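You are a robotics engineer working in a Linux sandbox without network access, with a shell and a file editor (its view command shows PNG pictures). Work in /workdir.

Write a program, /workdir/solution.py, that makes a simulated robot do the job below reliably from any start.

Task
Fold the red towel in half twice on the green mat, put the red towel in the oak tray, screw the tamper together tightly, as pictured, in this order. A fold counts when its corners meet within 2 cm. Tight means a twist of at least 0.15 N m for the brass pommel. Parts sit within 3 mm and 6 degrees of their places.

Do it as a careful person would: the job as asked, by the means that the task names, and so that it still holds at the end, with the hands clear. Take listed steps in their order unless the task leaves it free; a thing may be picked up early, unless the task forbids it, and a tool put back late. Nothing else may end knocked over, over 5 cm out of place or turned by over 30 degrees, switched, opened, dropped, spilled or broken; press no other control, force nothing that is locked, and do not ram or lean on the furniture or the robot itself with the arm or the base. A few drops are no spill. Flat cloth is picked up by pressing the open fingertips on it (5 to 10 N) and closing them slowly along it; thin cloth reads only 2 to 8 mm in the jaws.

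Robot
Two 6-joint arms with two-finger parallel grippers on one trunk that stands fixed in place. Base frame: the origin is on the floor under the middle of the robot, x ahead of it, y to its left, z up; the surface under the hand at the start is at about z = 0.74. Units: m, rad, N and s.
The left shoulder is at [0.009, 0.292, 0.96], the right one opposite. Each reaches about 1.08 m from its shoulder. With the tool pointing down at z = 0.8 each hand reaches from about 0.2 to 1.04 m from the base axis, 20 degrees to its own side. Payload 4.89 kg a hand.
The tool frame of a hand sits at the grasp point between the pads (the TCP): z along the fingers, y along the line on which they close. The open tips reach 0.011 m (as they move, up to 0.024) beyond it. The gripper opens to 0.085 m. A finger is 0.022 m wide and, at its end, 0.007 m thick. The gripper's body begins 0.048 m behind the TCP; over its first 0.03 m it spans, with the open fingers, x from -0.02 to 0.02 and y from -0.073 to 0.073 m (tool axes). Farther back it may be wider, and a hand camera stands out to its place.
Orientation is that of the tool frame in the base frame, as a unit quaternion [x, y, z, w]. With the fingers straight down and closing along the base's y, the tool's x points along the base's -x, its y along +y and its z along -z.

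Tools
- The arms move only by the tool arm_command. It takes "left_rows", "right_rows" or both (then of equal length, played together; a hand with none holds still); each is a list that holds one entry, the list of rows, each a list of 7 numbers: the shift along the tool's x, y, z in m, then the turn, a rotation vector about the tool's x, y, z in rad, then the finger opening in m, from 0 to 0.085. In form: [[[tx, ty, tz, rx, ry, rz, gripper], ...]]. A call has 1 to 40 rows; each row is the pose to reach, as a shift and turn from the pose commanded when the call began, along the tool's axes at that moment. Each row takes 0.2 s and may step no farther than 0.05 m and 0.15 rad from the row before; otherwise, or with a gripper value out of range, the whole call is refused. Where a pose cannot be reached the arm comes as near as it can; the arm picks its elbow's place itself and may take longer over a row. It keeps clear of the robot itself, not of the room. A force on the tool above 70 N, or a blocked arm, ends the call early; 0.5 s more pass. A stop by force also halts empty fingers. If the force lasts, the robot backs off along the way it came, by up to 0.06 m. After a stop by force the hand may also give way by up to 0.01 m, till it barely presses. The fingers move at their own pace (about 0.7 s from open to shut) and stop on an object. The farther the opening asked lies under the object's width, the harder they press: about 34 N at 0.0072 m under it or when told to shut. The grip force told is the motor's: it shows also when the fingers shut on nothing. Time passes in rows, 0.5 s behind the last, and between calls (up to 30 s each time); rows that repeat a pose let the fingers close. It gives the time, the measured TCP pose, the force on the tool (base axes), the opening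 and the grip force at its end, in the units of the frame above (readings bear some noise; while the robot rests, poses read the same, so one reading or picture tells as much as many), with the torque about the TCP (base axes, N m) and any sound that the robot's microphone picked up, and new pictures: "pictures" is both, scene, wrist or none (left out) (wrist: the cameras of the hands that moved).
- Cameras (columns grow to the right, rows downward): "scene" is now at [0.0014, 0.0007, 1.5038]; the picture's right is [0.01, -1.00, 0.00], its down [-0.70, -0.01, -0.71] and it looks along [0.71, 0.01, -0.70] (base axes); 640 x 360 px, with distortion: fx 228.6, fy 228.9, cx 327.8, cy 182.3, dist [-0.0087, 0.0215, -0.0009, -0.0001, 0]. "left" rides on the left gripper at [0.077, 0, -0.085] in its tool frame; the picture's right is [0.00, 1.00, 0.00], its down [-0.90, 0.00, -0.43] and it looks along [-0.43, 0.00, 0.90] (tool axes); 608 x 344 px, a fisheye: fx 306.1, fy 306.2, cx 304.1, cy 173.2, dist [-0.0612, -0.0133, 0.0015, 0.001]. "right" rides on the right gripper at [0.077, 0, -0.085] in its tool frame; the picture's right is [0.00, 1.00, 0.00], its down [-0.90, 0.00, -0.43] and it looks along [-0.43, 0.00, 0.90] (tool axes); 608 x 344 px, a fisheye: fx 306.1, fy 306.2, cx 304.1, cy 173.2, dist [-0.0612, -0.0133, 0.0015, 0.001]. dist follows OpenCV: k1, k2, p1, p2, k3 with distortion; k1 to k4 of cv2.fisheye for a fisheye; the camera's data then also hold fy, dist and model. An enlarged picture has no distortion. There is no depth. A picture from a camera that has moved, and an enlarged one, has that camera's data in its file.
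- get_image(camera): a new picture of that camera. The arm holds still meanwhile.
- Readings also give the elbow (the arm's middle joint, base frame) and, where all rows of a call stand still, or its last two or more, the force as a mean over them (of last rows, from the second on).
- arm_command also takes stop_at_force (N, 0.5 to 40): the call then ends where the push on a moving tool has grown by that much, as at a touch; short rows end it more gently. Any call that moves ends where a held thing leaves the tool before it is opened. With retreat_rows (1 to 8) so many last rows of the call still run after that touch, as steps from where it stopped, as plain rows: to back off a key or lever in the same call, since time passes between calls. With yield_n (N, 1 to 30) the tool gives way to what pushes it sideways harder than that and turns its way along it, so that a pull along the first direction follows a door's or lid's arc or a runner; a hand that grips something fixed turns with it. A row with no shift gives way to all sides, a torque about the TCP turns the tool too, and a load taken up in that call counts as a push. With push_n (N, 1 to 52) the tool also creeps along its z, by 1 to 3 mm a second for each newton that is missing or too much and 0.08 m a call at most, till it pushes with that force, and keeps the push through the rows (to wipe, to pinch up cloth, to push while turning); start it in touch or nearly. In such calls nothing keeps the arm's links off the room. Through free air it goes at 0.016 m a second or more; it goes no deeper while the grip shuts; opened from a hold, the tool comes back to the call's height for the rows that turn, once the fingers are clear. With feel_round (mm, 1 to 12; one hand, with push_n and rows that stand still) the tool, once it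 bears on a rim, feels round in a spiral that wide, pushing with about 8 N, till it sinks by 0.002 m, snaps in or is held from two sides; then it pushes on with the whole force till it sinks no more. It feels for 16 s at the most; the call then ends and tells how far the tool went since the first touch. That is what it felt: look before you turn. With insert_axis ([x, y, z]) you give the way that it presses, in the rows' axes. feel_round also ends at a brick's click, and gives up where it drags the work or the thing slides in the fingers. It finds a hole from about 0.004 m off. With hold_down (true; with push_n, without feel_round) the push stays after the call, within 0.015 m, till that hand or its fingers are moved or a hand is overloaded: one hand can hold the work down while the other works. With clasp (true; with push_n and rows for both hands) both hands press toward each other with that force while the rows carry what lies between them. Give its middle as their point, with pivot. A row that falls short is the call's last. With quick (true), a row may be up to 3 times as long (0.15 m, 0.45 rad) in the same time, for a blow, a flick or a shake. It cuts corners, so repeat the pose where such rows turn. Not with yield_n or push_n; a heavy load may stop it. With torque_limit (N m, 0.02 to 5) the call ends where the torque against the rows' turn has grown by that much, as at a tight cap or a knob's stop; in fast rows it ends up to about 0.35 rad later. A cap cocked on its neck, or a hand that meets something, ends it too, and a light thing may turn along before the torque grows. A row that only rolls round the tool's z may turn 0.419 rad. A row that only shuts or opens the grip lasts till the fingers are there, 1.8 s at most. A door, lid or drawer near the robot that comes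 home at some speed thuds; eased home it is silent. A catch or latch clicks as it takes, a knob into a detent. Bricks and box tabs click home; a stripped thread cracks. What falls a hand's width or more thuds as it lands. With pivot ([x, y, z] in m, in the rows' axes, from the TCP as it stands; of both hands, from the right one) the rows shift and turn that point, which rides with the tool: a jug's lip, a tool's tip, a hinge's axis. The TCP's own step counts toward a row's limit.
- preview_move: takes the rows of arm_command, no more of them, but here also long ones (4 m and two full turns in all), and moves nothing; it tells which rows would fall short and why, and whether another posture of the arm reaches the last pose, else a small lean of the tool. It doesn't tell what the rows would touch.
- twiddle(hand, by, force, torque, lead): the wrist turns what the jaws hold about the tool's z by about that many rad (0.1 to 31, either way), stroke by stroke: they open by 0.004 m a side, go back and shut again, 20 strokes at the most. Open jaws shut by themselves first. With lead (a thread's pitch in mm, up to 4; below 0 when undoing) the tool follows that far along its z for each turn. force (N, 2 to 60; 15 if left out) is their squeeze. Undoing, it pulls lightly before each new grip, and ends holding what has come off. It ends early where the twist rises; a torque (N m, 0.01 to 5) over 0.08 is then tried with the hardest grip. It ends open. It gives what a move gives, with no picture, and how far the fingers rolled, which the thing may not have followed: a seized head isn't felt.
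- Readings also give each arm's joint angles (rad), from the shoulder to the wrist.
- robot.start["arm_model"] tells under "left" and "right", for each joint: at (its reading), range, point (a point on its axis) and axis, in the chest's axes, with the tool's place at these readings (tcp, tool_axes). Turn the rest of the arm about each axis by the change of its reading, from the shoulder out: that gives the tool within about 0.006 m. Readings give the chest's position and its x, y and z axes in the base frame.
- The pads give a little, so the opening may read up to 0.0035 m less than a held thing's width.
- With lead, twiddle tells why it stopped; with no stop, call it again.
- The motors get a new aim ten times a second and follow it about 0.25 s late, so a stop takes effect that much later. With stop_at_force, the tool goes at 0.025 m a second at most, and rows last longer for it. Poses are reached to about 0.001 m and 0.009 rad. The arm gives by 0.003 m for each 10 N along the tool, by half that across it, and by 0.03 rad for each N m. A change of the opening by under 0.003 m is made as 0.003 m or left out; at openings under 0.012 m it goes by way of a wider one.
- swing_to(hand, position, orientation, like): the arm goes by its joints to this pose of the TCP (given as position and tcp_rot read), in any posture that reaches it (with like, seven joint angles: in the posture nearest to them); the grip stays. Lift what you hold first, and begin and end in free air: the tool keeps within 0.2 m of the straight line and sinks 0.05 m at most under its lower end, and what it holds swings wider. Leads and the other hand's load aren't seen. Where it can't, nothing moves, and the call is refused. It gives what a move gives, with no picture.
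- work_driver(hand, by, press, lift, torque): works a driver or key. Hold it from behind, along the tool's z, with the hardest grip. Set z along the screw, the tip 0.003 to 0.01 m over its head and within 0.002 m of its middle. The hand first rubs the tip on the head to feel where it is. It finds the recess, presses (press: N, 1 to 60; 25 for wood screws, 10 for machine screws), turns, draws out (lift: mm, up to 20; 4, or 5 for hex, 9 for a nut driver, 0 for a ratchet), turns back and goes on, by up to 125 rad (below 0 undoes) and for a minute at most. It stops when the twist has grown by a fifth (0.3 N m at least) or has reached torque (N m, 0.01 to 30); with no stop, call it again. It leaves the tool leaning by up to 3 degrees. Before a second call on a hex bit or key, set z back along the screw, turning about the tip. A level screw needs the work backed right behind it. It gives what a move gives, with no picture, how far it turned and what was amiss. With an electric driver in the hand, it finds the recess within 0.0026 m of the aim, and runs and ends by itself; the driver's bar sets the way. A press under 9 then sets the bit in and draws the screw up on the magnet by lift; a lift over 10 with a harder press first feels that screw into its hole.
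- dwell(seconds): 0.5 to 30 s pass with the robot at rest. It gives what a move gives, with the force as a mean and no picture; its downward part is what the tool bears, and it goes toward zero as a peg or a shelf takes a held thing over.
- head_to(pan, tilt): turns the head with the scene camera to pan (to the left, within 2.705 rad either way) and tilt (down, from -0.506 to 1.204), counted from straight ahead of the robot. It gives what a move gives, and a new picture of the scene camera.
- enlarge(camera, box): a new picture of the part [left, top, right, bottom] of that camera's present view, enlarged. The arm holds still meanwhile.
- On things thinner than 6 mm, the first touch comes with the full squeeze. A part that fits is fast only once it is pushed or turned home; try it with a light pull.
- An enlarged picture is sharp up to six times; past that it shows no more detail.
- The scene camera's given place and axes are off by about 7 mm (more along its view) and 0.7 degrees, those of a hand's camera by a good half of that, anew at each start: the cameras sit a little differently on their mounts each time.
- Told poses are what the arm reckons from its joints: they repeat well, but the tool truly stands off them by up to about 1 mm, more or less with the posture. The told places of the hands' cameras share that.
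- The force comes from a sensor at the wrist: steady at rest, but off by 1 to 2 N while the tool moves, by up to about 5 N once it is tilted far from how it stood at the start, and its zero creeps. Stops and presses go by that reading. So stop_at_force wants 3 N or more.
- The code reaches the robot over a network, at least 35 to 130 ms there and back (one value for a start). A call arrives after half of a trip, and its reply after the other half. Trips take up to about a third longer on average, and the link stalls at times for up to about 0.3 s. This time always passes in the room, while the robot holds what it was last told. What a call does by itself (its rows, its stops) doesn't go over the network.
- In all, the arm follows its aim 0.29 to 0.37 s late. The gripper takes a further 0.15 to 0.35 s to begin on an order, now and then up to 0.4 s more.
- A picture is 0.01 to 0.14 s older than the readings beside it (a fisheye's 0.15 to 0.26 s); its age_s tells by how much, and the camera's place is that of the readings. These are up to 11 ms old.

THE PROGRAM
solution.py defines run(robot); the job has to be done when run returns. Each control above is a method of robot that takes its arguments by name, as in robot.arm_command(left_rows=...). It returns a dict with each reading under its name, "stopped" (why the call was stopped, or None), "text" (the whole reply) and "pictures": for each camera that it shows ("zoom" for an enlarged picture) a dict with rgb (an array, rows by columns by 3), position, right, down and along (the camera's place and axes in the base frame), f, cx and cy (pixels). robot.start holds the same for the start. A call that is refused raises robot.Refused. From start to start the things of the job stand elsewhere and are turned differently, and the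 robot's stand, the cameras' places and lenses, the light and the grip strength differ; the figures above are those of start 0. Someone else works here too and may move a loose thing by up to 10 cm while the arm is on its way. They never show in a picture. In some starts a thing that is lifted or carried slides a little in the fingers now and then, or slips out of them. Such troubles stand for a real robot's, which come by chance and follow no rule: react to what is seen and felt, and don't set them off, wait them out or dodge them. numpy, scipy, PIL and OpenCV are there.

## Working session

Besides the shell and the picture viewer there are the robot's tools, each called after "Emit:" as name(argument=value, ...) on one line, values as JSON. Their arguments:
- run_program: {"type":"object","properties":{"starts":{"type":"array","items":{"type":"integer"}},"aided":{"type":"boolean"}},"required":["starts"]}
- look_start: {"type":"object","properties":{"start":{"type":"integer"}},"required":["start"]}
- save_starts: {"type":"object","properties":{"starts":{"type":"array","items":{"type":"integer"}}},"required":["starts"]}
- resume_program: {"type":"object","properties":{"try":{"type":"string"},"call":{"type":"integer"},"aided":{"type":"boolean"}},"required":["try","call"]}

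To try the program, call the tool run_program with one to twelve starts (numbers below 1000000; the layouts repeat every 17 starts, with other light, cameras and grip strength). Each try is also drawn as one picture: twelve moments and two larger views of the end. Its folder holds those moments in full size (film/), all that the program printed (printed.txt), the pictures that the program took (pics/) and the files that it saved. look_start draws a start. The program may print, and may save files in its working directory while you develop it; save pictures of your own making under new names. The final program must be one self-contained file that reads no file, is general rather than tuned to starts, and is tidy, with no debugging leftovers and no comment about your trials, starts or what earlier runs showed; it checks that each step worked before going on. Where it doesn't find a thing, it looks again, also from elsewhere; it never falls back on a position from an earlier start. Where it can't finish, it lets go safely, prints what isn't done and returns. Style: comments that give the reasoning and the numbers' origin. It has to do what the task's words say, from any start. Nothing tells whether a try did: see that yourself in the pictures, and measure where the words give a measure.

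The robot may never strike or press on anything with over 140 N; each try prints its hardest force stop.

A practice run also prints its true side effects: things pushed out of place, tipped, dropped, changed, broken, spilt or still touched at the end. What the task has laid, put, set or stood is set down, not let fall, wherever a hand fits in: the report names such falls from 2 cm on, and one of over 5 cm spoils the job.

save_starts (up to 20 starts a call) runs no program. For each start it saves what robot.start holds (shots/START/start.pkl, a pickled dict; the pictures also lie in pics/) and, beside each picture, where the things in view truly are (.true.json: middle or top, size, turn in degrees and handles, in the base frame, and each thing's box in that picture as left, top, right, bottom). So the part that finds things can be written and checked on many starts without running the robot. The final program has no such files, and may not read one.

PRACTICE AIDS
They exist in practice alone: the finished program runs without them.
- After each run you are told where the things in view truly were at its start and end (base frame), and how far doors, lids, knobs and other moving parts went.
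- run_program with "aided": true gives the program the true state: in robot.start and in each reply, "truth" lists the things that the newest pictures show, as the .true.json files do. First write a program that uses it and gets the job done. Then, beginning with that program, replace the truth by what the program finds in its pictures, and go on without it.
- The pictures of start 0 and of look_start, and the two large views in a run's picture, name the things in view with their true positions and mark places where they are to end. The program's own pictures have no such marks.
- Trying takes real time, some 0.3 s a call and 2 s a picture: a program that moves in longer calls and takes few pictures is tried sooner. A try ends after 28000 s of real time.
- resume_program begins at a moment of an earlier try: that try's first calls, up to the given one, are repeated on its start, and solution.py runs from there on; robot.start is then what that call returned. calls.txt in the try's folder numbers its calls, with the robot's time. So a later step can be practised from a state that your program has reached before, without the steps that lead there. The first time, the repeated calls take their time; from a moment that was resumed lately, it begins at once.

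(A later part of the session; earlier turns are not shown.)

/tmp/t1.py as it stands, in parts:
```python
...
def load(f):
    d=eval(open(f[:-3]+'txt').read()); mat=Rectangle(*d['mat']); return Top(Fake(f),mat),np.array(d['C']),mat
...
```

```bash
cd /workdir/dev; cat old/g_fold_v1.py | sed -n '95,260p'; ls old; cat ../runs/050_start3/log.txt
```

```text
    return Sheet(look_down(cell, -0.07)) if any(curled) else sheet


def fold_lengthwise(cell, sheet):
    """Lifts the towel by the middles of its short hems, so that its halves hang together, and lays them
    on the mat. Then draws them over the table's edge until the hems just stand out over it."""
    arms, mat, axes = cell.arms, cell.mat, sheet.box.axes
    ridges = [Ridge(arms, h, Tip((sheet.corners[NEAR, h] + sheet.corners[FAR, h]) / 2 - SIDE[h] * 0.009 * axes[1], axes[0]),
                    SIDE[h] * axes[1], 0.04) for h in HANDS]
    if not (arms.arrive({p.hand: p.pose(0.06) for p in ridges}) and catch(arms, ridges)):
        raise Mishap("the towel's hems were not caught")
    half = span(arms) / 2
    carry(arms, {h: (arms.pos[h] + 0.06 * UP, None, None) for h in HANDS}, abreast(cell, -0.11, half, 0.15), step=0.03)
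    arms.follow(abreast(cell, -0.11, half + 0.008, 0.15), step=0.004, stop_at_force=3)
    half, end = span(arms) / 2 - 0.001, cell.front - OVERHANG + 0.105
    TW(arms, 'taut')
    carry(arms, *[abreast(cell, along, half, height) for along, height in ((-0.1, 0.1), (-0.03, 0.035), (0.0, 0.008))], step=0.025, settle=3)
    TW(arms, 'on mat')
    carry(arms, *[abreast(cell, along, half, height) for along, height in (
        (-0.04, 0.09), (-0.11, 0.14), (cell.front - 0.035, 0.14), (cell.front - 0.035, 0.07), (cell.front + 0.02, 0.045),
        (end - 0.025, 0.02), (end, 0.008))], step=0.025, settle=1)
    TW(arms, 'laid')
    let_go(arms, HANDS)


def clamp(cell, across):
    """The left hand takes the overhanging hems by their faces: the lower finger goes in beneath them,
    rises along the table's edge to scoop up what droops, and the upper one shuts down on it."""
    arms, mat = cell.arms, cell.mat

    def hand(back, height, pitch, gap):
        return {"left": on_lower_tip(at(mat.point(cell.front - 0.006 - back, across), MAT + height), pitched(mat.yaw, pitch, -np.pi / 2), gap)}

    low = flattest(arms, lambda pitch: [hand(0.05, -0.035, pitch, 0.07), hand(0, 0, pitch, 0)])
    arms.arrive(hand(0.06, 0.05, low + 0.2, 0.07))
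    arms.follow(hand(0.055, -0.035, low, 0.07), hand(0, -0.035, low, 0.07), hand(0, -0.004, low, 0.07), step=0.025)
    arms.follow(hand(0, 0, low, 0), step=0.009, settle=2)
    TW(arms, 'clamped')
    if not holds(arms, "left", 0.0019):     # two layers read 2.4 mm
        raise Mishap("the two hems were not both caught")


def fold_across(cell, strip):
    """Lifts the strip by the middles of its crease and of its hems, and lays it down toward the left."""
    arms, mat, axes = cell.arms, cell.mat, strip.box.axes
    middle = {end: (strip.corners[end, "left"] + strip.corners[end, "right"]) / 2 for end in (NEAR, FAR)}
    # The fold forms round the left side of the clamp's lower finger: half of 22 mm and of its thickness off.
    clamp(cell, mat.local(middle[NEAR])[1] - 0.015)
    ridge = Ridge(arms, "right", Tip(middle[FAR] - 0.009 * axes[0], axes[1]), axes[0], 0.04)
    LOG('  ridge', ridge.yaw, ridge.nod)
    if not (arms.arrive({"right": ridge.pose(0.06)}) and catch(arms, [ridge])):
        raise Mishap("the crease was not caught")
    start, rots = {h: fingertips(arms, h) for h in HANDS}, dict(arms.rot)
    centre = mat.local(start["right"])

    def hands(along, across, height, gap=0, apart=0.0):
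        """The crease's end goes to this place; the hands keep their turns and their distance."""
        shift = mat.point(along, across) - start["right"][:2]
        spot = {h: at(start[h][:2] + shift - SIDE[h] * apart * axes[0], MAT + height) for h in HANDS}
        return {"left": on_lower_tip(spot["left"] + 0.006 * UP, rots["left"], gap),
                "right": (spot["right"] - rots["right"].apply([0, 0, TIP]), rots["right"], gap)}

    path = [hands(centre[0] + 0.01, centre[1], 0.1), hands(-0.02, centre[1] - 0.03, 0.19), hands(-0.01, -0.11, 0.2)]
    LOG('  free', arms.free(*path))
    carry(arms, *path, step=0.025, settle=2)
    TW(arms, 'hanging')
    carry(arms, hands(-0.01, -0.07, 0.145), hands(-0.01, 0.01, 0.07), hands(-0.01, 0.08, 0.025), hands(-0.01, 0.115, 0.01), step=0.02, settle=1)
    TW(arms, 'fold2')
    arms.follow(hands(-0.01, 0.115, 0.01, 0.025), step=0.012, settle=2)
    TW(arms, 'open')
    arms.follow({"left": hands(-0.01, 0.115, 0.012, 0.025, 0.035)["left"], "right": hands(-0.01, 0.115, 0.06, 0.025)["right"]},
                hands(-0.01, 0.115, 0.1, 0.025, 0.035), step=0.015)
    TW(arms, 'free')


def carry_to_tray(cell, packet, tray):
    """Takes the folded towel by its last crease and lays it in the tray, hems first at the far end."""
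    arms, axes = cell.arms, packet.box.axes
    middle = (packet.corners[NEAR, "left"] + packet.corners[FAR, "left"]) / 2
    crease = Pinch(arms, "left", Tip(middle, -axes[1]), -axes[0], 0.036)
    if not (arms.arrive({"left": crease.pose(0.06)}) and catch(arms, [crease])):
        raise Mishap("the folded towel was not caught")

    def hand(along, height, pitch, gap=0):
        return {"left": on_lower_tip(at(tray.point(along, 0), TABLE + 0.006 + height), pitched(tray.yaw, pitch, np.pi / 2), gap)}

    start = fingertips(arms, "left")
    carry(arms, *[{"left": tip_pose(arms, "left", start + at(-back * axes[1], rise), crease.yaw)} for back, rise in ((0.02, 0.07), (0.09, 0.15), (0.1, 0.21))],
          hand(0.07, 0.21, 1.45), step=0.025, settle=2)
    TW(arms, 'over tray')
    carry(arms, hand(0.07, 0.15, 1.45), hand(0.03, 0.1, 1.3), hand(-0.03, 0.045, 1.0), hand(-0.06, 0.018, 0.85), step=0.02, settle=1)
    TW(arms, 'in tray')
    arms.follow(hand(-0.06, 0.018, 0.85, 0.035), step=0.012, settle=2)
    TW(arms, 'open')
    arms.follow(hand(-0.09, 0.045, 0.85, 0.035), hand(-0.11, 0.12, 1.1, 0.035), step=0.015)
    TW(arms, 'free')
f_cloth.py
g_fold.py
g_fold_L2.py
g_fold_L3.py
g_fold_L4.py
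g_fold_across.py
g_fold_v1.py
i_tamper_v1.py
i_tamper_v2.py
[68s] look [[857,84,757],[862,-245,754],[636,-275,743],[617,81,743]] 0.97 [240,228,329,357,422,408] w 84.8 39.6 
  sheet [0.255, 0.361] 0.047 [0.619, 0.08] 0 [0.637, -0.277] 2 [0.87, 0.093] 5 [0.88, -0.263] 2
[78s] ironed [[857,84,757],[862,-245,754],[639,-275,743],[617,81,743]] 0.97 [240,225,329,357,420,408] w 84.8 55.6 
[87s] ironed [[863,91,747],[865,-248,753],[638,-275,743],[618,80,743]] 0.98 [245,229,339,356,430,411] w 55.6 54.7 
[89s] look [[863,91,747],[865,-248,753],[638,-275,743],[618,80,743]] 0.98 [245,229,339,356,430,411] w 85.2 39.9 
  sheet [0.254, 0.362] 0.04 [0.62, 0.08] 0 [0.637, -0.276] 2 [0.866, 0.093] 0 [0.882, -0.264] 12
[94s] down [[863,91,747],[865,-248,753],[638,-275,743],[618,80,743]] 0.98 [245,229,339,356,430,411] w 39.9 39.9 
[99s] shut [[848,94,747],[855,-250,753],[651,-275,743],[634,82,743]] 0.92 [214,206,344,357,418,399] w 2.4 2.4 
[100s] up [[847,94,747],[854,-250,753],[652,-275,743],[635,82,743]] 0.9 [212,204,344,357,417,398] w 2.4 2.4 
[104s] taut [[645,95,788],[647,-245,797],[629,-260,785],[638,91,784]] 0.07 [9,26,340,351,355,336] w 2.4 2.4 STOP stopped in row 3 (right hand): the force on the tool changed by as much as was asked; the commanded 
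[107s] on mat [[653,95,743],[666,-248,743],[646,-261,743],[641,93,743]] 0.46 [12,24,343,354,356,342] w 2.4 2.4 
[112s] laid [[557,94,722],[569,-252,730],[556,-264,728],[552,93,724]] 0.45 [5,18,346,357,358,345] w 2.4 2.4 
[118s] look [[557,94,722],[569,-252,730],[556,-263,728],[553,93,724]] 0.48 [5,17,346,356,357,345] w 85.2 40.5 
  sheet [0.116, 0.364] 0.009 [0.557, 0.091] 3 [0.558, -0.26] 1 [0.669, 0.103] 5 [0.672, -0.269] 5
  pitch 0.45
[126s] clamped [[557,93,722],[564,-250,738],[548,-259,740],[553,92,724]] 0.5 [5,18,343,351,353,342] w 85.2 11.6 
  free True
[132s] over [[553,96,723],[563,77,751],[544,85,758],[549,96,726]] 0.26 [5,22,35,34,38,34] w 85.2 2.7 
[134s] open [[559,96,721],[565,77,766],[546,86,762],[555,95,721]] 0.26 [4,21,49,43,44,49] w 85.2 21.6 
[137s] free [[559,96,720],[552,75,753],[536,87,737],[555,95,720]] 0.26 [4,26,40,27,30,39] w 85.2 21.6 
[140s] look [[559,96,720],[552,75,753],[536,87,737],[555,95,720]] 0.26 [4,26,40,27,30,39] w 85.2 39.6 
  sheet [0.127, 0.182] -0.017 [0.544, 0.091] 3 [0.541, -0.073] 0 [0.667, 0.102] 5 [0.662, -0.086] 5
```

```bash
cd /workdir; ls shots | head -30; ls shots/3 shots/3/pics 2>/dev/null; python3 -c "
import json,glob
f=sorted(glob.glob('shots/3/pics/*scene*.true.json'))[0]
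for t in json.load(open(f)) if isinstance(json.load(open(f)),list) else json.load(open(f))['things']: print(t)
"; cat dev/tools.py dev/plib.py dev/mont.py; ls runs/039*; cat runs/039*/log.txt | tail -30
```

```text
0
1
10
11
12
13
14
15
16
2
3
4
5
6
7
8
9
shots/3:
pics
start.pkl

shots/3/pics:
000_left.json
000_left.png
000_left.true.json
000_right.json
000_right.png
000_right.true.json
000_scene.json
000_scene.png
000_scene.true.json
{'name': 'red towel', 'centre': [0.783, -0.088, 0.763], 'corners': [[0.832, 0.039, 0.756], [0.722, -0.009, 0.766], [0.771, -0.194, 0.752], [0.813, -0.185, 0.749]], 'top_z': 0.803, 'own_corners': [[0.728, -0.098, 0.743], [0.813, -0.185, 0.749], [0.817, -0.104, 0.795], [0.804, 0.027, 0.743]], 'lies_open': 0.25, 'box': [326, 163, 374, 186]}
{'name': 'green mat', 'top': [0.745, -0.095, 0.742], 'size': [0.424, 0.294], 'yaw': -90.0}
{'name': 'towel tray', 'top': [0.723, 0.239, 0.746], 'size': [0.16, 0.216], 'yaw': -91.0}
{'name': 'tamping disc', 'centre': [1.057, -0.33, 0.777], 'size': [0.049, 0.049, 0.074], 'yaw': -48.0, 'tilt': 0, 'foot_top_z': [0.74, 0.814], 'box': [387, 134, 397, 148]}
{'name': 'blue levelling collar', 'centre': [0.655, -0.357, 0.745], 'size': [0.058, 0.055, 0.01], 'yaw': 100.0, 'tilt': 0, 'foot_top_z': [0.74, 0.75], 'box': [405, 193, 419, 203]}
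{'name': 'walnut tamper grip', 'centre': [0.827, -0.474, 0.758], 'size': [0.034, 0.032, 0.036], 'yaw': -178.0, 'tilt': 0, 'foot_top_z': [0.74, 0.776], 'box': [425, 166, 433, 175]}
{'name': 'brass pommel', 'centre': [0.758, -0.362, 0.749], 'size': [0.034, 0.033, 0.018], 'yaw': -57.0, 'tilt': 0, 'foot_top_z': [0.74, 0.758], 'box': [405, 178, 413, 185]}
{'name': 'new seal', 'centre': [0.675, -0.503, 0.745], 'size': [0.044, 0.044, 0.01], 'yaw': -90.0, 'tilt': 0, 'foot_top_z': [0.74, 0.75], 'box': [438, 191, 449, 199]}
{'name': 'brass crown disc', 'centre': [0.655, -0.581, 0.745], 'size': [0.041, 0.039, 0.01], 'yaw': -90.0, 'tilt': 0, 'foot_top_z': [0.74, 0.75], 'box': [457, 195, 468, 203]}
{'name': 'knurled nut', 'centre': [0.655, -0.653, 0.748], 'size': [0.03, 0.029, 0.016], 'yaw': -90.0, 'tilt': 0, 'foot_top_z': [0.74, 0.756], 'box': [475, 195, 483, 202]}
{'name': 'cracked seal', 'centre': [0.76, -0.503, 0.745], 'size': [0.044, 0.044, 0.01], 'yaw': -90.0, 'tilt': 0, 'foot_top_z': [0.74, 0.75], 'box': [432, 178, 443, 185]}
{'name': 'oak tray', 'centre': [0.723, 0.239, 0.754], 'size': [0.172, 0.228, 0.028], 'yaw': -91.0, 'tilt': 0, 'foot_top_z': [0.74, 0.768], 'box': [261, 164, 304, 203]}
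{'name': 'yellow tray', 'centre': [0.72, -0.76, 0.751], 'size': [0.095, 0.12, 0.022], 'yaw': -90.0, 'tilt': 0, 'foot_top_z': [0.74, 0.762], 'box': [481, 177, 515, 199]}
import json,glob,sys,re,pickle,os
def LOG(*a): print(*[np.round(x,4).tolist() if isinstance(x,(np.ndarray,float,np.floating)) else x for x in a])
def SAVE(*a): pass
def TW(*a): pass
def TRUE(*a): pass
exec(''.join(open(f).read() for f in sorted(glob.glob('/workdir/dev/[a-y]_*.py'))))
sys.path.insert(0,'/workdir/dev')
from mont import mont
def loadpic(f):
    d=json.load(open(f[:-3]+'json')); d['rgb']=cv2.imread(f)[...,::-1].copy(); return d
exec(open('/workdir/dev/tools.py').read())
import time
PARTS={p.name:p for p in (DISC,COLLAR,GRIP,POMMEL)}
def loadv(f):
    d=eval(open(f).read()); d['mat']=Rectangle(*d['mat'])
    for i,v in enumerate(d['views']): v['rgb']=cv2.imread(f[:-4]+f'_{i}.png')[...,::-1].copy()
    d['views']=[View(v) for v in d['views']]
    return d
class C: pass
def cell_of(d,f):
    c=C(); c.mat=d['mat']; c.front=-0.176
    v=loadv(sorted(glob.glob(os.path.dirname(f)+'/v001*.txt'))[0])['views'][0]
    c.white=np.array(mat_tint(v.rgb))+[0.25,0.17]; return c
def kind(s): return 'U' if s.upright else 'L' if s.lying else 'I'
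import sys,cv2,numpy as np,os
def mont(files,out,cols=3,w=608):
    ims=[]
    for f in files:
        im=cv2.imread(f) if isinstance(f,str) else f
        im=cv2.resize(im,(w,int(im.shape[0]*w/im.shape[1])),interpolation=cv2.INTER_AREA if im.shape[1]>w else cv2.INTER_CUBIC)
        if isinstance(f,str): cv2.putText(im,os.path.basename(f)[:-4],(4,16),0,0.55,(0,255,255),1)
        ims.append(im)
    rows=[]
    for i in range(0,len(ims),cols):
        r=ims[i:i+cols]; h=max(x.shape[0] for x in r)
        r=[np.pad(x,((0,h-x.shape[0]),(0,0),(0,0))) for x in r]
        while len(r)<cols: r.append(r[0]*0)
        rows.append(np.hstack(r))
    cv2.imwrite(out,np.vstack(rows))
if __name__=='__main__':
    import os; mont([f for f in sys.argv[4:] if os.path.exists(f)],sys.argv[1],int(sys.argv[2]),int(sys.argv[3]))
calls.txt
d001_top.jpg
d002_top.jpg
d003_z.jpg
d004_top.jpg
d005_z.jpg
d006_z.jpg
d007_z.jpg
film
film.png
k001.png
k001.txt
k002.png
k002.txt
k004.png
k004.txt
log.txt
pics
printed.txt
solution.py
[68s/5] look [[0.857, 0.084, 0.757], [0.862, -0.245, 0.754], [0.636, -0.275, 0.743], [0.617, 0.081, 0.743]] 0.97 | [0.666, -0.075, 1.048] 84.8 [0.685, -0.386, 0.938] 39.6  
  sheet [0.255, 0.361] 0.048 [0.619, 0.079] 0 [0.637, -0.278] 2 [0.87, 0.092] 4 [0.88, -0.263] 2
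[73s/10] down [[0.857, 0.084, 0.757], [0.862, -0.245, 0.754], [0.636, -0.275, 0.743], [0.617, 0.081, 0.743]] 0.97 | [0.744, 0.077, 0.744] 40.5 [0.758, -0.262, 0.743] 39.9  
[80s/30] shut [[0.849, 0.093, 0.744], [0.851, -0.249, 0.754], [0.65, -0.275, 0.743], [0.635, 0.082, 0.743]] 0.91 | [0.745, 0.077, 0.744] 2.4 [0.759, -0.262, 0.744] 2.4  
[81s/34] up [[0.847, 0.092, 0.744], [0.849, -0.249, 0.754], [0.65, -0.275, 0.743], [0.636, 0.082, 0.743]] 0.89 | [0.744, 0.077, 0.755] 2.4 [0.757, -0.262, 0.756] 2.4  
[84s/47] taut [[0.644, 0.093, 0.788], [0.649, -0.243, 0.8], [0.629, -0.26, 0.784], [0.638, 0.09, 0.785]] 0.07 | [0.637, 0.09, 0.893] 2.4 [0.635, -0.258, 0.892] 2.4 STOP stopped in row 3 (right hand): the force on the tool changed by as much as was asked; the commanded pose now lies on the row's line, as far along as the tool go 
[87s/55] on mat [[0.652, 0.094, 0.743], [0.668, -0.246, 0.743], [0.645, -0.261, 0.743], [0.641, 0.094, 0.743]] 0.47 | [0.746, 0.09, 0.75] 2.4 [0.745, -0.258, 0.75] 2.4  
[93s/69] laid [[0.557, 0.094, 0.727], [0.569, -0.249, 0.728], [0.555, -0.26, 0.727], [0.553, 0.094, 0.728]] 0.45 | [0.654, 0.09, 0.75] 2.4 [0.654, -0.258, 0.75] 2.4  
[99s/78] look [[0.558, 0.094, 0.727], [0.569, -0.249, 0.728], [0.556, -0.26, 0.727], [0.553, 0.094, 0.727]] 0.48 | [0.646, -0.076, 1.047] 85.2 [0.685, -0.386, 0.938] 40.5  
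  sheet [0.119, 0.365] -0.003 [0.559, 0.093] 2 [0.558, -0.256] 1 [0.673, 0.104] 4 [0.671, -0.267] 4
[107s/88] clamped [[0.557, 0.093, 0.727], [0.569, -0.248, 0.729], [0.555, -0.258, 0.727], [0.552, 0.093, 0.728]] 0.5 | [0.564, -0.097, 0.743] 2.7 [0.685, -0.386, 0.938] 40.5  
  ridge 3.139 0.0
[113s/106] down [[0.557, 0.093, 0.727], [0.569, -0.248, 0.729], [0.555, -0.258, 0.727], [0.552, 0.093, 0.728]] 0.5 | [0.564, -0.097, 0.743] 2.7 [0.662, -0.081, 0.744] 40.5  
[122s/128] shut [[0.559, 0.089, 0.734], [0.563, -0.252, 0.729], [0.559, -0.255, 0.736], [0.558, 0.088, 0.734]] 0.48 | [0.564, -0.097, 0.743] 2.7 [0.662, -0.081, 0.745] 8.3  
[123s/134] up [[0.56, 0.087, 0.736], [0.562, -0.252, 0.73], [0.559, -0.255, 0.736], [0.558, 0.086, 0.737]] 0.47 | [0.564, -0.097, 0.743] 2.7 [0.662, -0.082, 0.756] 1.5  
  free True
[127s/143] hanging [[0.618, -0.218, 0.778], [0.603, -0.22, 0.812], [0.586, -0.234, 0.813], [0.611, -0.21, 0.791]] 0.1 | [0.638, -0.222, 0.948] 2.4 [0.736, -0.206, 0.942] 1.5  
[132s/154] fold2 [[0.621, -0.144, 0.744], [0.618, -0.129, 0.745], [0.621, -0.149, 0.744], [0.611, -0.128, 0.744]] 0.25 | [0.638, 0.003, 0.758] 2.4 [0.737, 0.018, 0.753] 1.5  
[133s/158] open [[0.62, -0.144, 0.744], [0.618, -0.129, 0.745], [0.621, -0.148, 0.745], [0.611, -0.128, 0.744]] 0.25 | [0.645, 0.004, 0.769] 24.5 [0.737, 0.019, 0.752] 24.8  
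[136s/161] free [[0.621, -0.144, 0.744], [0.618, -0.129, 0.745], [0.62, -0.147, 0.745], [0.611, -0.128, 0.744]] 0.26 | [0.609, 0.003, 0.86] 24.5 [0.772, 0.019, 0.841] 24.8  
[142s/165] look [[0.621, -0.144, 0.744], [0.618, -0.129, 0.745], [0.62, -0.147, 0.745], [0.611, -0.128, 0.744]] 0.26 | [0.647, -0.077, 1.048] 85.2 [0.685, -0.385, 0.939] 39.6  
  sheet [0.135, 0.184] -0.037 [0.621, 0.034] 4 [0.612, -0.149] 8 [0.743, 0.03] 3 [0.749, -0.148] 5
[145s/168] down [[0.621, -0.144, 0.744], [0.618, -0.129, 0.745], [0.62, -0.147, 0.745], [0.611, -0.128, 0.744]] 0.26 | [0.682, 0.018, 0.744] 44.4 [0.685, -0.385, 0.939] 39.6  
[148s/176] shut [[0.621, -0.144, 0.744], [0.618, -0.129, 0.745], [0.619, -0.143, 0.744], [0.611, -0.128, 0.744]] 0.24 | [0.683, -0.001, 0.745] 6.5 [0.685, -0.385, 0.939] 39.6  
[150s/180] up [[0.62, -0.145, 0.743], [0.618, -0.13, 0.745], [0.618, -0.144, 0.743], [0.611, -0.129, 0.744]] 0.23 | [0.681, -0.003, 0.757] 3.2 [0.685, -0.385, 0.939] 39.6  
[157s/208] over tray [[0.798, 0.187, 0.79], [0.796, 0.194, 0.795], [0.832, 0.172, 0.818], [0.795, 0.189, 0.791]] 0.07 | [0.794, 0.238, 0.956] 3.2 [0.685, -0.385, 0.939] 39.6  
[160s/234] in tray [[0.791, 0.186, 0.749], [0.793, 0.201, 0.747], [0.797, 0.169, 0.747], [0.788, 0.187, 0.747]] 0.24 | [0.663, 0.24, 0.765] 3.2 [0.685, -0.385, 0.939] 39.6  
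[162s/243] open [[0.791, 0.186, 0.749], [0.793, 0.201, 0.747], [0.798, 0.169, 0.747], [0.788, 0.187, 0.747]] 0.25 | [0.678, 0.24, 0.775] 35.2 [0.685, -0.385, 0.939] 39.6  
[164s/249] free [[0.791, 0.186, 0.749], [0.793, 0.201, 0.747], [0.797, 0.169, 0.747], [0.788, 0.187, 0.747]] 0.25 | [0.63, 0.24, 0.874] 35.2 [0.685, -0.385, 0.939] 39.6  
[168s/252] end [[0.791, 0.186, 0.749], [0.793, 0.201, 0.747], [0.797, 0.169, 0.747], [0.788, 0.187, 0.747]] 0.25 | [0.693, 0.239, 0.967] 84.8 [0.685, -0.385, 0.939] 39.6  
```

View /workdir/start0/pics/000_scene.png

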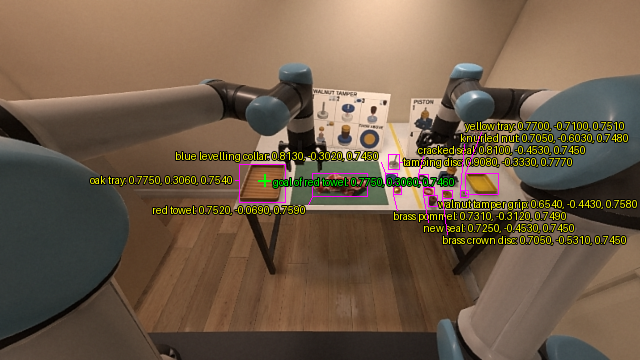

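```bash
cd /workdir/dev; for f in exp3.txt exp4.txt exp5.txt exp6.txt exp7.txt exp7_lib.txt exp8.txt exp8_lib.txt; do echo "== $f"; cut -c1-220 $f | head -40; done; ls ../runs | tr '\n' ' '
```

```text
== exp3.txt
def run(robot):
    v=claim(); LOG('variant',v)
    cell=resumed(robot,R7_3); arms=cell.arms
    V=[[(0.038,0.008,0.05,8),(0.038,0.008,0,8)],[(0.05,0.008,0.05,8),(0.05,0.008,0.02,16)],[(0.055,0.008,0.05,10),(0.055,0.008,0.02,20)]][v%3]
    top=Top(cell.view('left'),cell.mat); box=Rectangle.around(top.outline()); tips=corner_tips(top,box)
    for hand,par in zip(('right','left'),V):
        s=SIDE[hand]; o=OTHER[hand]
        arms.go(o,*arms.pose(o,at(cell.mat.point(-0.06,-s*0.3),MAT+0.25),0))
        tip=Tip(0.4*tips[1,s].xy+0.6*tips[-1,s].xy,-s*box.axes[1]) if v==2 else tips[-1,s]
        gather(cell,hand,tip,*par)
        p0=arms.pos[hand]
        arms.follow({hand:(p0+at(tip.inward*0.03,0.07),None,0)},settle=1,pictures='wrist'); TW(arms,'up')
        zoom(cell,p0+0.03*UP,'up')
        arms.follow({hand:(p0+at(-tip.inward*0.004,0.006),None,0)},settle=1)
        let_go(arms,[hand]); TW(arms,'free'); zoom(cell,p0,'free')
== exp4.txt
def run(robot):
    cell=resumed(robot,R7_3); arms=cell.arms
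    sheet=Sheet(look_down(cell,-0.08))
    fold_lengthwise(cell,sheet)
    strip=Sheet(look_down(cell,-0.1))
    zoom(cell,at(strip.box.centre,MAT),'z')
    fold_across(cell,strip)
    packet=Sheet(look_down(cell,-0.1))
    zoom(cell,at(packet.box.centre,MAT),'z')
    tray=Rectangle([0.723,0.239],[0.108,0.08],np.radians(-1))
    carry_to_tray(cell,packet,tray)
    arms.go('left',*arms.pose('left',at(tray.centre-[0.03,0],MAT+0.25),0,0.085),settle=2); TW(arms,'end')
    SAVE('z',cell.view('left').rgb)
    zoom(cell,at(tray.centre,MAT),'z')
== exp5.txt

def preview(arms,poses):
    rows={h+'_rows':[[np.r_[arms.rot[h].inv().apply(p-arms.pos[h]),(arms.rot[h].inv()*r).as_rotvec(),0.04].tolist()]] for h,(p,r,g) in poses.items()}
    try:
        return arms.robot.preview_move(**rows)
    except Exception as e: return {'text':'EXC '+str(e)}
def run(robot):
    cell=resumed(robot,R7_3); arms=cell.arms
    first=True
    for near in HANDS:
        far=OTHER[near]
        for y in (-0.27,-0.18,-0.09,0.0,0.09,0.18):
            out=[]
            for nn,nf,ls in ((0,0,0),(0.3,0.3,0),(0.5,0.5,0),(0,0,0.3),(0.3,0.3,0.3),(0,0,0.5)):
                R=lambda h,n: Rot.from_rotvec([-SIDE[h]*ls,0,0])*down(0,n)
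                poses={near:held_at([0.63,y,MAT+0.01],R(near,nn)),far:held_at([0.86,y,MAT+0.01],R(far,nf))}
                r=preview(arms,poses)
                if first: LOG(r); first=False
                LOG(near,'near',y,nn,nf,ls,[arms.model[h].reaches(*poses[h][:2]) for h in HANDS],r['text'][:330].replace('\n',' | '))
== exp6.txt

def run(robot):
    cell=resumed(robot,R7_3); arms=cell.arms
    v=claim()
    top=look_down(cell); box=Rectangle.around(top.outline()); corners=corner_tips(top,box)
    depths=[(0.008,0.012),(0.016,0.019),(0.022,0.025)][v%3]
    for rep in range(2):
        ps=[Pinch(arms,h,Tip(corners[-1,SIDE[h]],-unit(np.array([-1,SIDE[h]])@box.axes)),-box.axes[0],d) for h,d in zip(HANDS,depths)]
        LOG('DEPTHS',depths)
        ok=pinch(cell,ps,0.04)
        arms.follow({p.hand:(arms.pos[p.hand]+at(-p.inward*0.03,0),None,None) for p in ps},step=0.005,stop_at_force=3); TW(arms,'pulled')
        arms.follow({p.hand:(at(arms.pos[p.hand],MAT+TIP+0.004),None,None) for p in ps})
        let_go(arms,HANDS)
        top=look_down(cell); box=Rectangle.around(top.outline()); corners=corner_tips(top,box)
== exp7.txt

NAMES=dict(disc='tamping disc',collar='blue levelling collar',grip='walnut tamper grip',pommel='brass pommel')
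def ST(arms,tag,*names):
    r=arms.reply; TRUE(r,'x')
    LOG(f"[{r['clock']:.0f}s/{_time.time()-_T0:.0f}]",tag,np.array(r['right_position'])*1000,'w',arms.width('right')*1000,'F',np.round(arms.force('right'),1),'T',np.array(r['right_torque']),
        *[x for n in names for x in (n,_TRUTH[NAMES[n]]['centre'],_TRUTH[NAMES[n]]['yaw'],_TRUTH[NAMES[n]]['tilt'])],'STOP '+str(r['stopped'])[:200] if r['stopped'] else '')
def dump(cell):
    arms=cell.arms; t=TRUE(arms.reply,'red towel'); p=np.array(t['centre']); tr=cell.mat.point(0,0.335)
    arms.arrive({'left':arms.pose('left',at(p,0.9),np.pi/2*-1,0.085),'right':arms.pose('right',at(cell.mat.point(-0.1,-0.3),1.0),0,0.085)})
    arms.go('left',*arms.pose('left',at(p,0.77),-np.pi/2,0.085)); arms.go('left',gap=0,settle=4)
    arms.follow({'left':arms.pose('left',at(p,1.0),-np.pi/2,0)},{'left':arms.pose('left',at(tr,1.0),0,0)},{'left':arms.pose('left',at(tr,0.82),0,0)})
    arms.go('left',gap=0.06,settle=3); arms.go('left',*arms.pose('left',at(tr-[0.05,0],1.0),0,0.085),settle=1,pictures='wrist')
def overview(cell):
    arms=cell.arms
    for a,c,h in ((-0.12,-0.29,0.25),(0.06,-0.23,0.25)):
        arms.go('right',*arms.pose('right',at(cell.mat.point(a,c),TABLE+h),0,0.085),settle=2,pictures='wrist'); TRUE(arms.reply,'x')
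GEO=dict(disc=(0.008,0.040,0.074),collar=(0.058,0.002,0.010),grip=(0.034,0.016,0.036),pommel=(0.034,0.003,0.018))
def grasp_pose(name,xy,foot,yaw,nod=0,lift=0,gap=None):
    w,low,_=GEO[name]; rot=down(yaw,nod)
    return at(xy,foot+low+lift+0.011*np.sin(nod))-rot.apply([0,0,finger_reach(w)]),rot,gap
def fetch(cell,name,to):
    arms=cell.arms; xy=np.array(_TRUTH[NAMES[name]]['centre'][:2]); w=GEO[name][0]; op=min(w+0.018,0.085)
    yaw=heading(xy-arms.model['right'].points[0][:2])
    for nod in np.arange(0,0.9,0.05):
        if all(arms.model['right'].reaches(*grasp_pose(name,xy,TABLE,yaw,nod,l)[:2]) for l in (0,0.1)): break
    LOG('fetch',name,xy,yaw,nod)
    arms.go('right',*grasp_pose(name,xy,TABLE,yaw,nod,0.1,0.085),settle=2,pictures='wrist'); ST(arms,'hover',name)
    xy=np.array(_TRUTH[NAMES[name]]['centre'][:2])
    arms.go('right',*grasp_pose(name,xy,TABLE,yaw,nod,0.05,op))
    arms.go('right',*grasp_pose(name,xy,TABLE,yaw,nod,0,op),step=0.02,settle=1)
    arms.go('right',gap=0,settle=3,pictures='wrist'); ST(arms,'gripped',name)
    arms.follow({'right':grasp_pose(name,xy,TABLE,yaw,nod,0.05)},{'right':grasp_pose(name,to,MAT,0,nod,0.05)},{'right':grasp_pose(name,to,MAT,0,nod,0.008)},step=0.03,settle=1,pictures='wrist'); ST(arms,'carried',name)
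    arms.go('right',*grasp_pose(name,to,MAT,0,nod,-0.006),step=0.002,stop_at_force=4); ST(arms,'set')
    arms.go('right',gap=op,settle=2)
    arms.go('right',*grasp_pose(name,to,MAT,0,0,0.06,op),settle=2,pictures='wrist'); ST(arms,'above',name)
def centre(cell,name,xy):
    arms=cell.arms; w=GEO[name][0]; op=min(w+0.018,0.085); N=[];D=[]
    for yaw in (np.pi/2,0):
        arms.go('right',*grasp_pose(name,xy,MAT,yaw,0,0.001,op),settle=2)
        arms.go('right',gap=0,settle=3); ST(arms,'centre')
== exp7_lib.txt

NAMES=dict(disc='tamping disc',collar='blue levelling collar',grip='walnut tamper grip',pommel='brass pommel')
def ST(arms,tag,*names):
    r=arms.reply; TRUE(r,'x')
    LOG(f"[{r['clock']:.0f}s/{_time.time()-_T0:.0f}]",tag,np.array(r['right_position'])*1000,'w',arms.width('right')*1000,'F',np.round(arms.force('right'),1),'T',np.array(r['right_torque']),
        *[x for n in names for x in (n,_TRUTH[NAMES[n]]['centre'],_TRUTH[NAMES[n]]['yaw'],_TRUTH[NAMES[n]]['tilt'])],'STOP '+str(r['stopped'])[:200] if r['stopped'] else '')
def dump(cell):
    arms=cell.arms; t=TRUE(arms.reply,'red towel'); p=np.array(t['centre']); tr=cell.mat.point(0,0.335)
    arms.arrive({'left':arms.pose('left',at(p,0.9),np.pi/2*-1,0.085),'right':arms.pose('right',at(cell.mat.point(-0.1,-0.3),1.0),0,0.085)})
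    arms.go('left',*arms.pose('left',at(p,0.77),-np.pi/2,0.085)); arms.go('left',gap=0,settle=4)
    arms.follow({'left':arms.pose('left',at(p,1.0),-np.pi/2,0)},{'left':arms.pose('left',at(tr,1.0),0,0)},{'left':arms.pose('left',at(tr,0.82),0,0)})
    arms.go('left',gap=0.06,settle=3); arms.go('left',*arms.pose('left',at(tr-[0.05,0],1.0),0,0.085),settle=1,pictures='wrist')
def overview(cell):
    arms=cell.arms
    for a,c,h in ((-0.12,-0.29,0.25),(0.06,-0.23,0.25)):
        arms.go('right',*arms.pose('right',at(cell.mat.point(a,c),TABLE+h),0,0.085),settle=2,pictures='wrist'); TRUE(arms.reply,'x')
GEO=dict(disc=(0.008,0.040,0.074),collar=(0.058,0.002,0.010),grip=(0.034,0.016,0.036),pommel=(0.034,0.003,0.018))
def grasp_pose(name,xy,foot,yaw,nod=0,lift=0,gap=None):
    w,low,_=GEO[name]; rot=down(yaw,nod)
    return at(xy,foot+low+lift+0.011*np.sin(nod))-rot.apply([0,0,finger_reach(w)]),rot,gap
def fetch(cell,name,to):
    arms=cell.arms; xy=np.array(_TRUTH[NAMES[name]]['centre'][:2]); w=GEO[name][0]; op=min(w+0.018,0.085)
    yaw=heading(xy-arms.model['right'].points[0][:2])
    for nod in np.arange(0,0.9,0.05):
        if all(arms.model['right'].reaches(*grasp_pose(name,xy,TABLE,yaw,nod,l)[:2]) for l in (0,0.1)): break
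    LOG('fetch',name,xy,yaw,nod)
    arms.go('right',*grasp_pose(name,xy,TABLE,yaw,nod,0.1,0.085),settle=2,pictures='wrist'); ST(arms,'hover',name)
    xy=np.array(_TRUTH[NAMES[name]]['centre'][:2])
    arms.go('right',*grasp_pose(name,xy,TABLE,yaw,nod,0.05,op))
    arms.go('right',*grasp_pose(name,xy,TABLE,yaw,nod,0,op),step=0.02,settle=1)
    arms.go('right',gap=0,settle=3,pictures='wrist'); ST(arms,'gripped',name)
    arms.follow({'right':grasp_pose(name,xy,TABLE,yaw,nod,0.05)},{'right':grasp_pose(name,to,MAT,0,nod,0.05)},{'right':grasp_pose(name,to,MAT,0,nod,0.008)},step=0.03,settle=1,pictures='wrist'); ST(arms,'carried',name)
    arms.go('right',*grasp_pose(name,to,MAT,0,nod,-0.006),step=0.002,stop_at_force=4); ST(arms,'set')
    arms.go('right',gap=op,settle=2)
    arms.go('right',*grasp_pose(name,to,MAT,0,0,0.06,op),settle=2,pictures='wrist'); ST(arms,'above',name)
def centre(cell,name,xy):
    arms=cell.arms; w=GEO[name][0]; op=min(w+0.018,0.085); N=[];D=[]
    for yaw in (np.pi/2,0):
        arms.go('right',*grasp_pose(name,xy,MAT,yaw,0,0.001,op),settle=2)
        arms.go('right',gap=0,settle=3); ST(arms,'centre')
== exp8.txt
def run(robot):
    cell=resumed(robot,R7_3); arms=cell.arms; arms.gap['right']=0.05
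    xy=np.array([0.686,-0.125])
    arms.go('right',arms.pos['right']+0.1*UP); arms.go('right',*arms.pose('right',[0.65,-0.4,1.0],0,0.085))
    yaw=heading(xy-arms.model['left'].points[0][:2]); rot=pitched(yaw,0.9,0)
    p=at(xy-0.075*bearing(yaw),MAT+0.035)
    arms.follow({'left':(p+[0,0,0.1],rot,0.085)},{'left':(p,rot,0.085)},settle=3)
    v=cell.view('left'); c=v.pixels(at(xy,MAT+0.04))
    z=robot.enlarge(camera='left',box=[int(c[0]-75),int(c[1]-75),int(c[0]+75),min(343,int(c[1]+75))])['pictures']['zoom']
    v=cell.view('left',z); side=bearing(yaw+np.pi/2)
    u=np.arange(-0.04,0.04,0.0001); h=np.arange(0.09,-0.005,-0.0001)
    pts=at(xy,MAT)+u[None,:,None]*at(side,0)+h[:,None,None]*UP
    im=(255*(v.sample(pts)/255.)**0.6).astype(np.uint8)
    for k in range(0,90,10): cv2.line(im,(0,900-k*10),(800,900-k*10),(0,255,255),1)
    for k in range(-30,31,10): cv2.line(im,(400+k*10,0),(400+k*10,950),(0,255,255),1)
    SAVE('side',im); LOG(v.origin)
== exp8_lib.txt
def tail(r): return ' | '.join(l for l in r['text'].split('\n') if not l.startswith(('left','right','clock','chest','head')))[:300]
def roll(arms,by,step=0.3,gap=None,settle=1,**o):
    n=int(np.ceil(abs(by)/step)); p,R=arms.pos['right'],arms.rot['right']; g=arms.gap['right'] if gap is None else gap
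    rows=[[0,0,0,0,0,by*k/n,g] for k in list(range(1,n+1))+[n]*settle]
    r=arms.robot.arm_command(right_rows=[rows],**o); arms.gap['right']=g
    arms.rot['right']=R*Rot.from_rotvec([0,0,by]); return arms.take_reply(r)
def S2(arms,tag):
    r=arms.reply; TRUE(r,'x'); P,D=_TRUTH['brass pommel'],_TRUTH['tamping disc']
    LOG(f"[{r['clock']:.0f}]",tag,np.array(r['right_position'])*1000,'j6',r['right_joint angles'][-1],'w',arms.width('right')*1000,'Fz',arms.force('right')[2],'Tz',r['right_torque'][2],'pom',P['centre'][2],P['yaw'],'disc
002_start0 003_start0 004_start11 004_start2 004_start4 004_start7 005_start0 005_start13 005_start16 005_start2 005_start4 005_start7 006_start7 007_start0 007_start1 007_start2 007_start3 007_start4 007_start5 007_start6 007_start7 008_start3 009_start3 010_start3 011_start3 012_start3 013_start3 014_start3 015_start3 016_start3 017_start3 018_start3 019_start3 020_start3 021_start3 022_start3 023_start3 024_start3 025_start3 026_start3 027_start3 028_start3 029_start3 030_start3 031_start3 032_start3 033_start3 034_start3 035_start3 036_start3 037_start3 038_start3 039_start3 040_start3 041_start3 042_start3 043_start3 044_start102 044_start104 044_start106 044_start107 044_start108 044_start109 044_start111 044_start112 044_start113 044_start114 044_start117 044_start118 045_start3 046_start102 046_start114 047_start106 047_start109 047_start111 047_start114 048_start114 049_start114 050_start3 
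```

```bash
cd /workdir; python3 - <<'E'
import json
for s in range(17):
    d=json.load(open(f'shots/{s}/pics/000_scene.true.json')); d=d if isinstance(d,list) else d['things']
    T={t['name']:t for t in d}
    print(s,T['green mat']['top'][:2],T['towel tray']['top'][:2],T['towel tray']['yaw'],T['red towel']['lies_open'])
E
python3 dev/mont.py m.png 3 420 runs/039*/d003_z.jpg runs/039*/d004_top.jpg runs/039*/d005_z.jpg runs/039*/d006_z.jpg runs/039*/d007_z.jpg
```

```text
0 [0.795, -0.045] [0.775, 0.306] -90.0 0.23
1 [0.845, 0.005] [0.842, 0.336] -90.0 0.21
2 [0.845, 0.005] [0.814, 0.347] -93.0 0.2
3 [0.745, -0.095] [0.723, 0.239] -91.0 0.25
4 [0.795, -0.045] [0.862, 0.291] -89.0 0.29
5 [0.745, 0.005] [0.755, 0.342] -92.0 0.25
6 [0.845, 0.005] [0.863, 0.351] -93.0 0.25
7 [0.745, 0.005] [0.707, 0.329] -93.0 0.22
8 [0.745, 0.005] [0.713, 0.328] -91.0 0.24
9 [0.745, 0.005] [0.799, 0.342] -86.0 0.28
10 [0.845, 0.005] [0.828, 0.324] -89.0 0.22
11 [0.795, -0.045] [0.856, 0.287] -92.0 0.22
12 [0.745, -0.045] [0.725, 0.304] -92.0 0.22
13 [0.745, -0.095] [0.715, 0.236] -85.0 0.2
14 [0.745, 0.005] [0.725, 0.335] -96.0 0.22
15 [0.745, 0.005] [0.746, 0.333] -89.0 0.23
16 [0.745, -0.095] [0.764, 0.241] -97.0 0.22
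```

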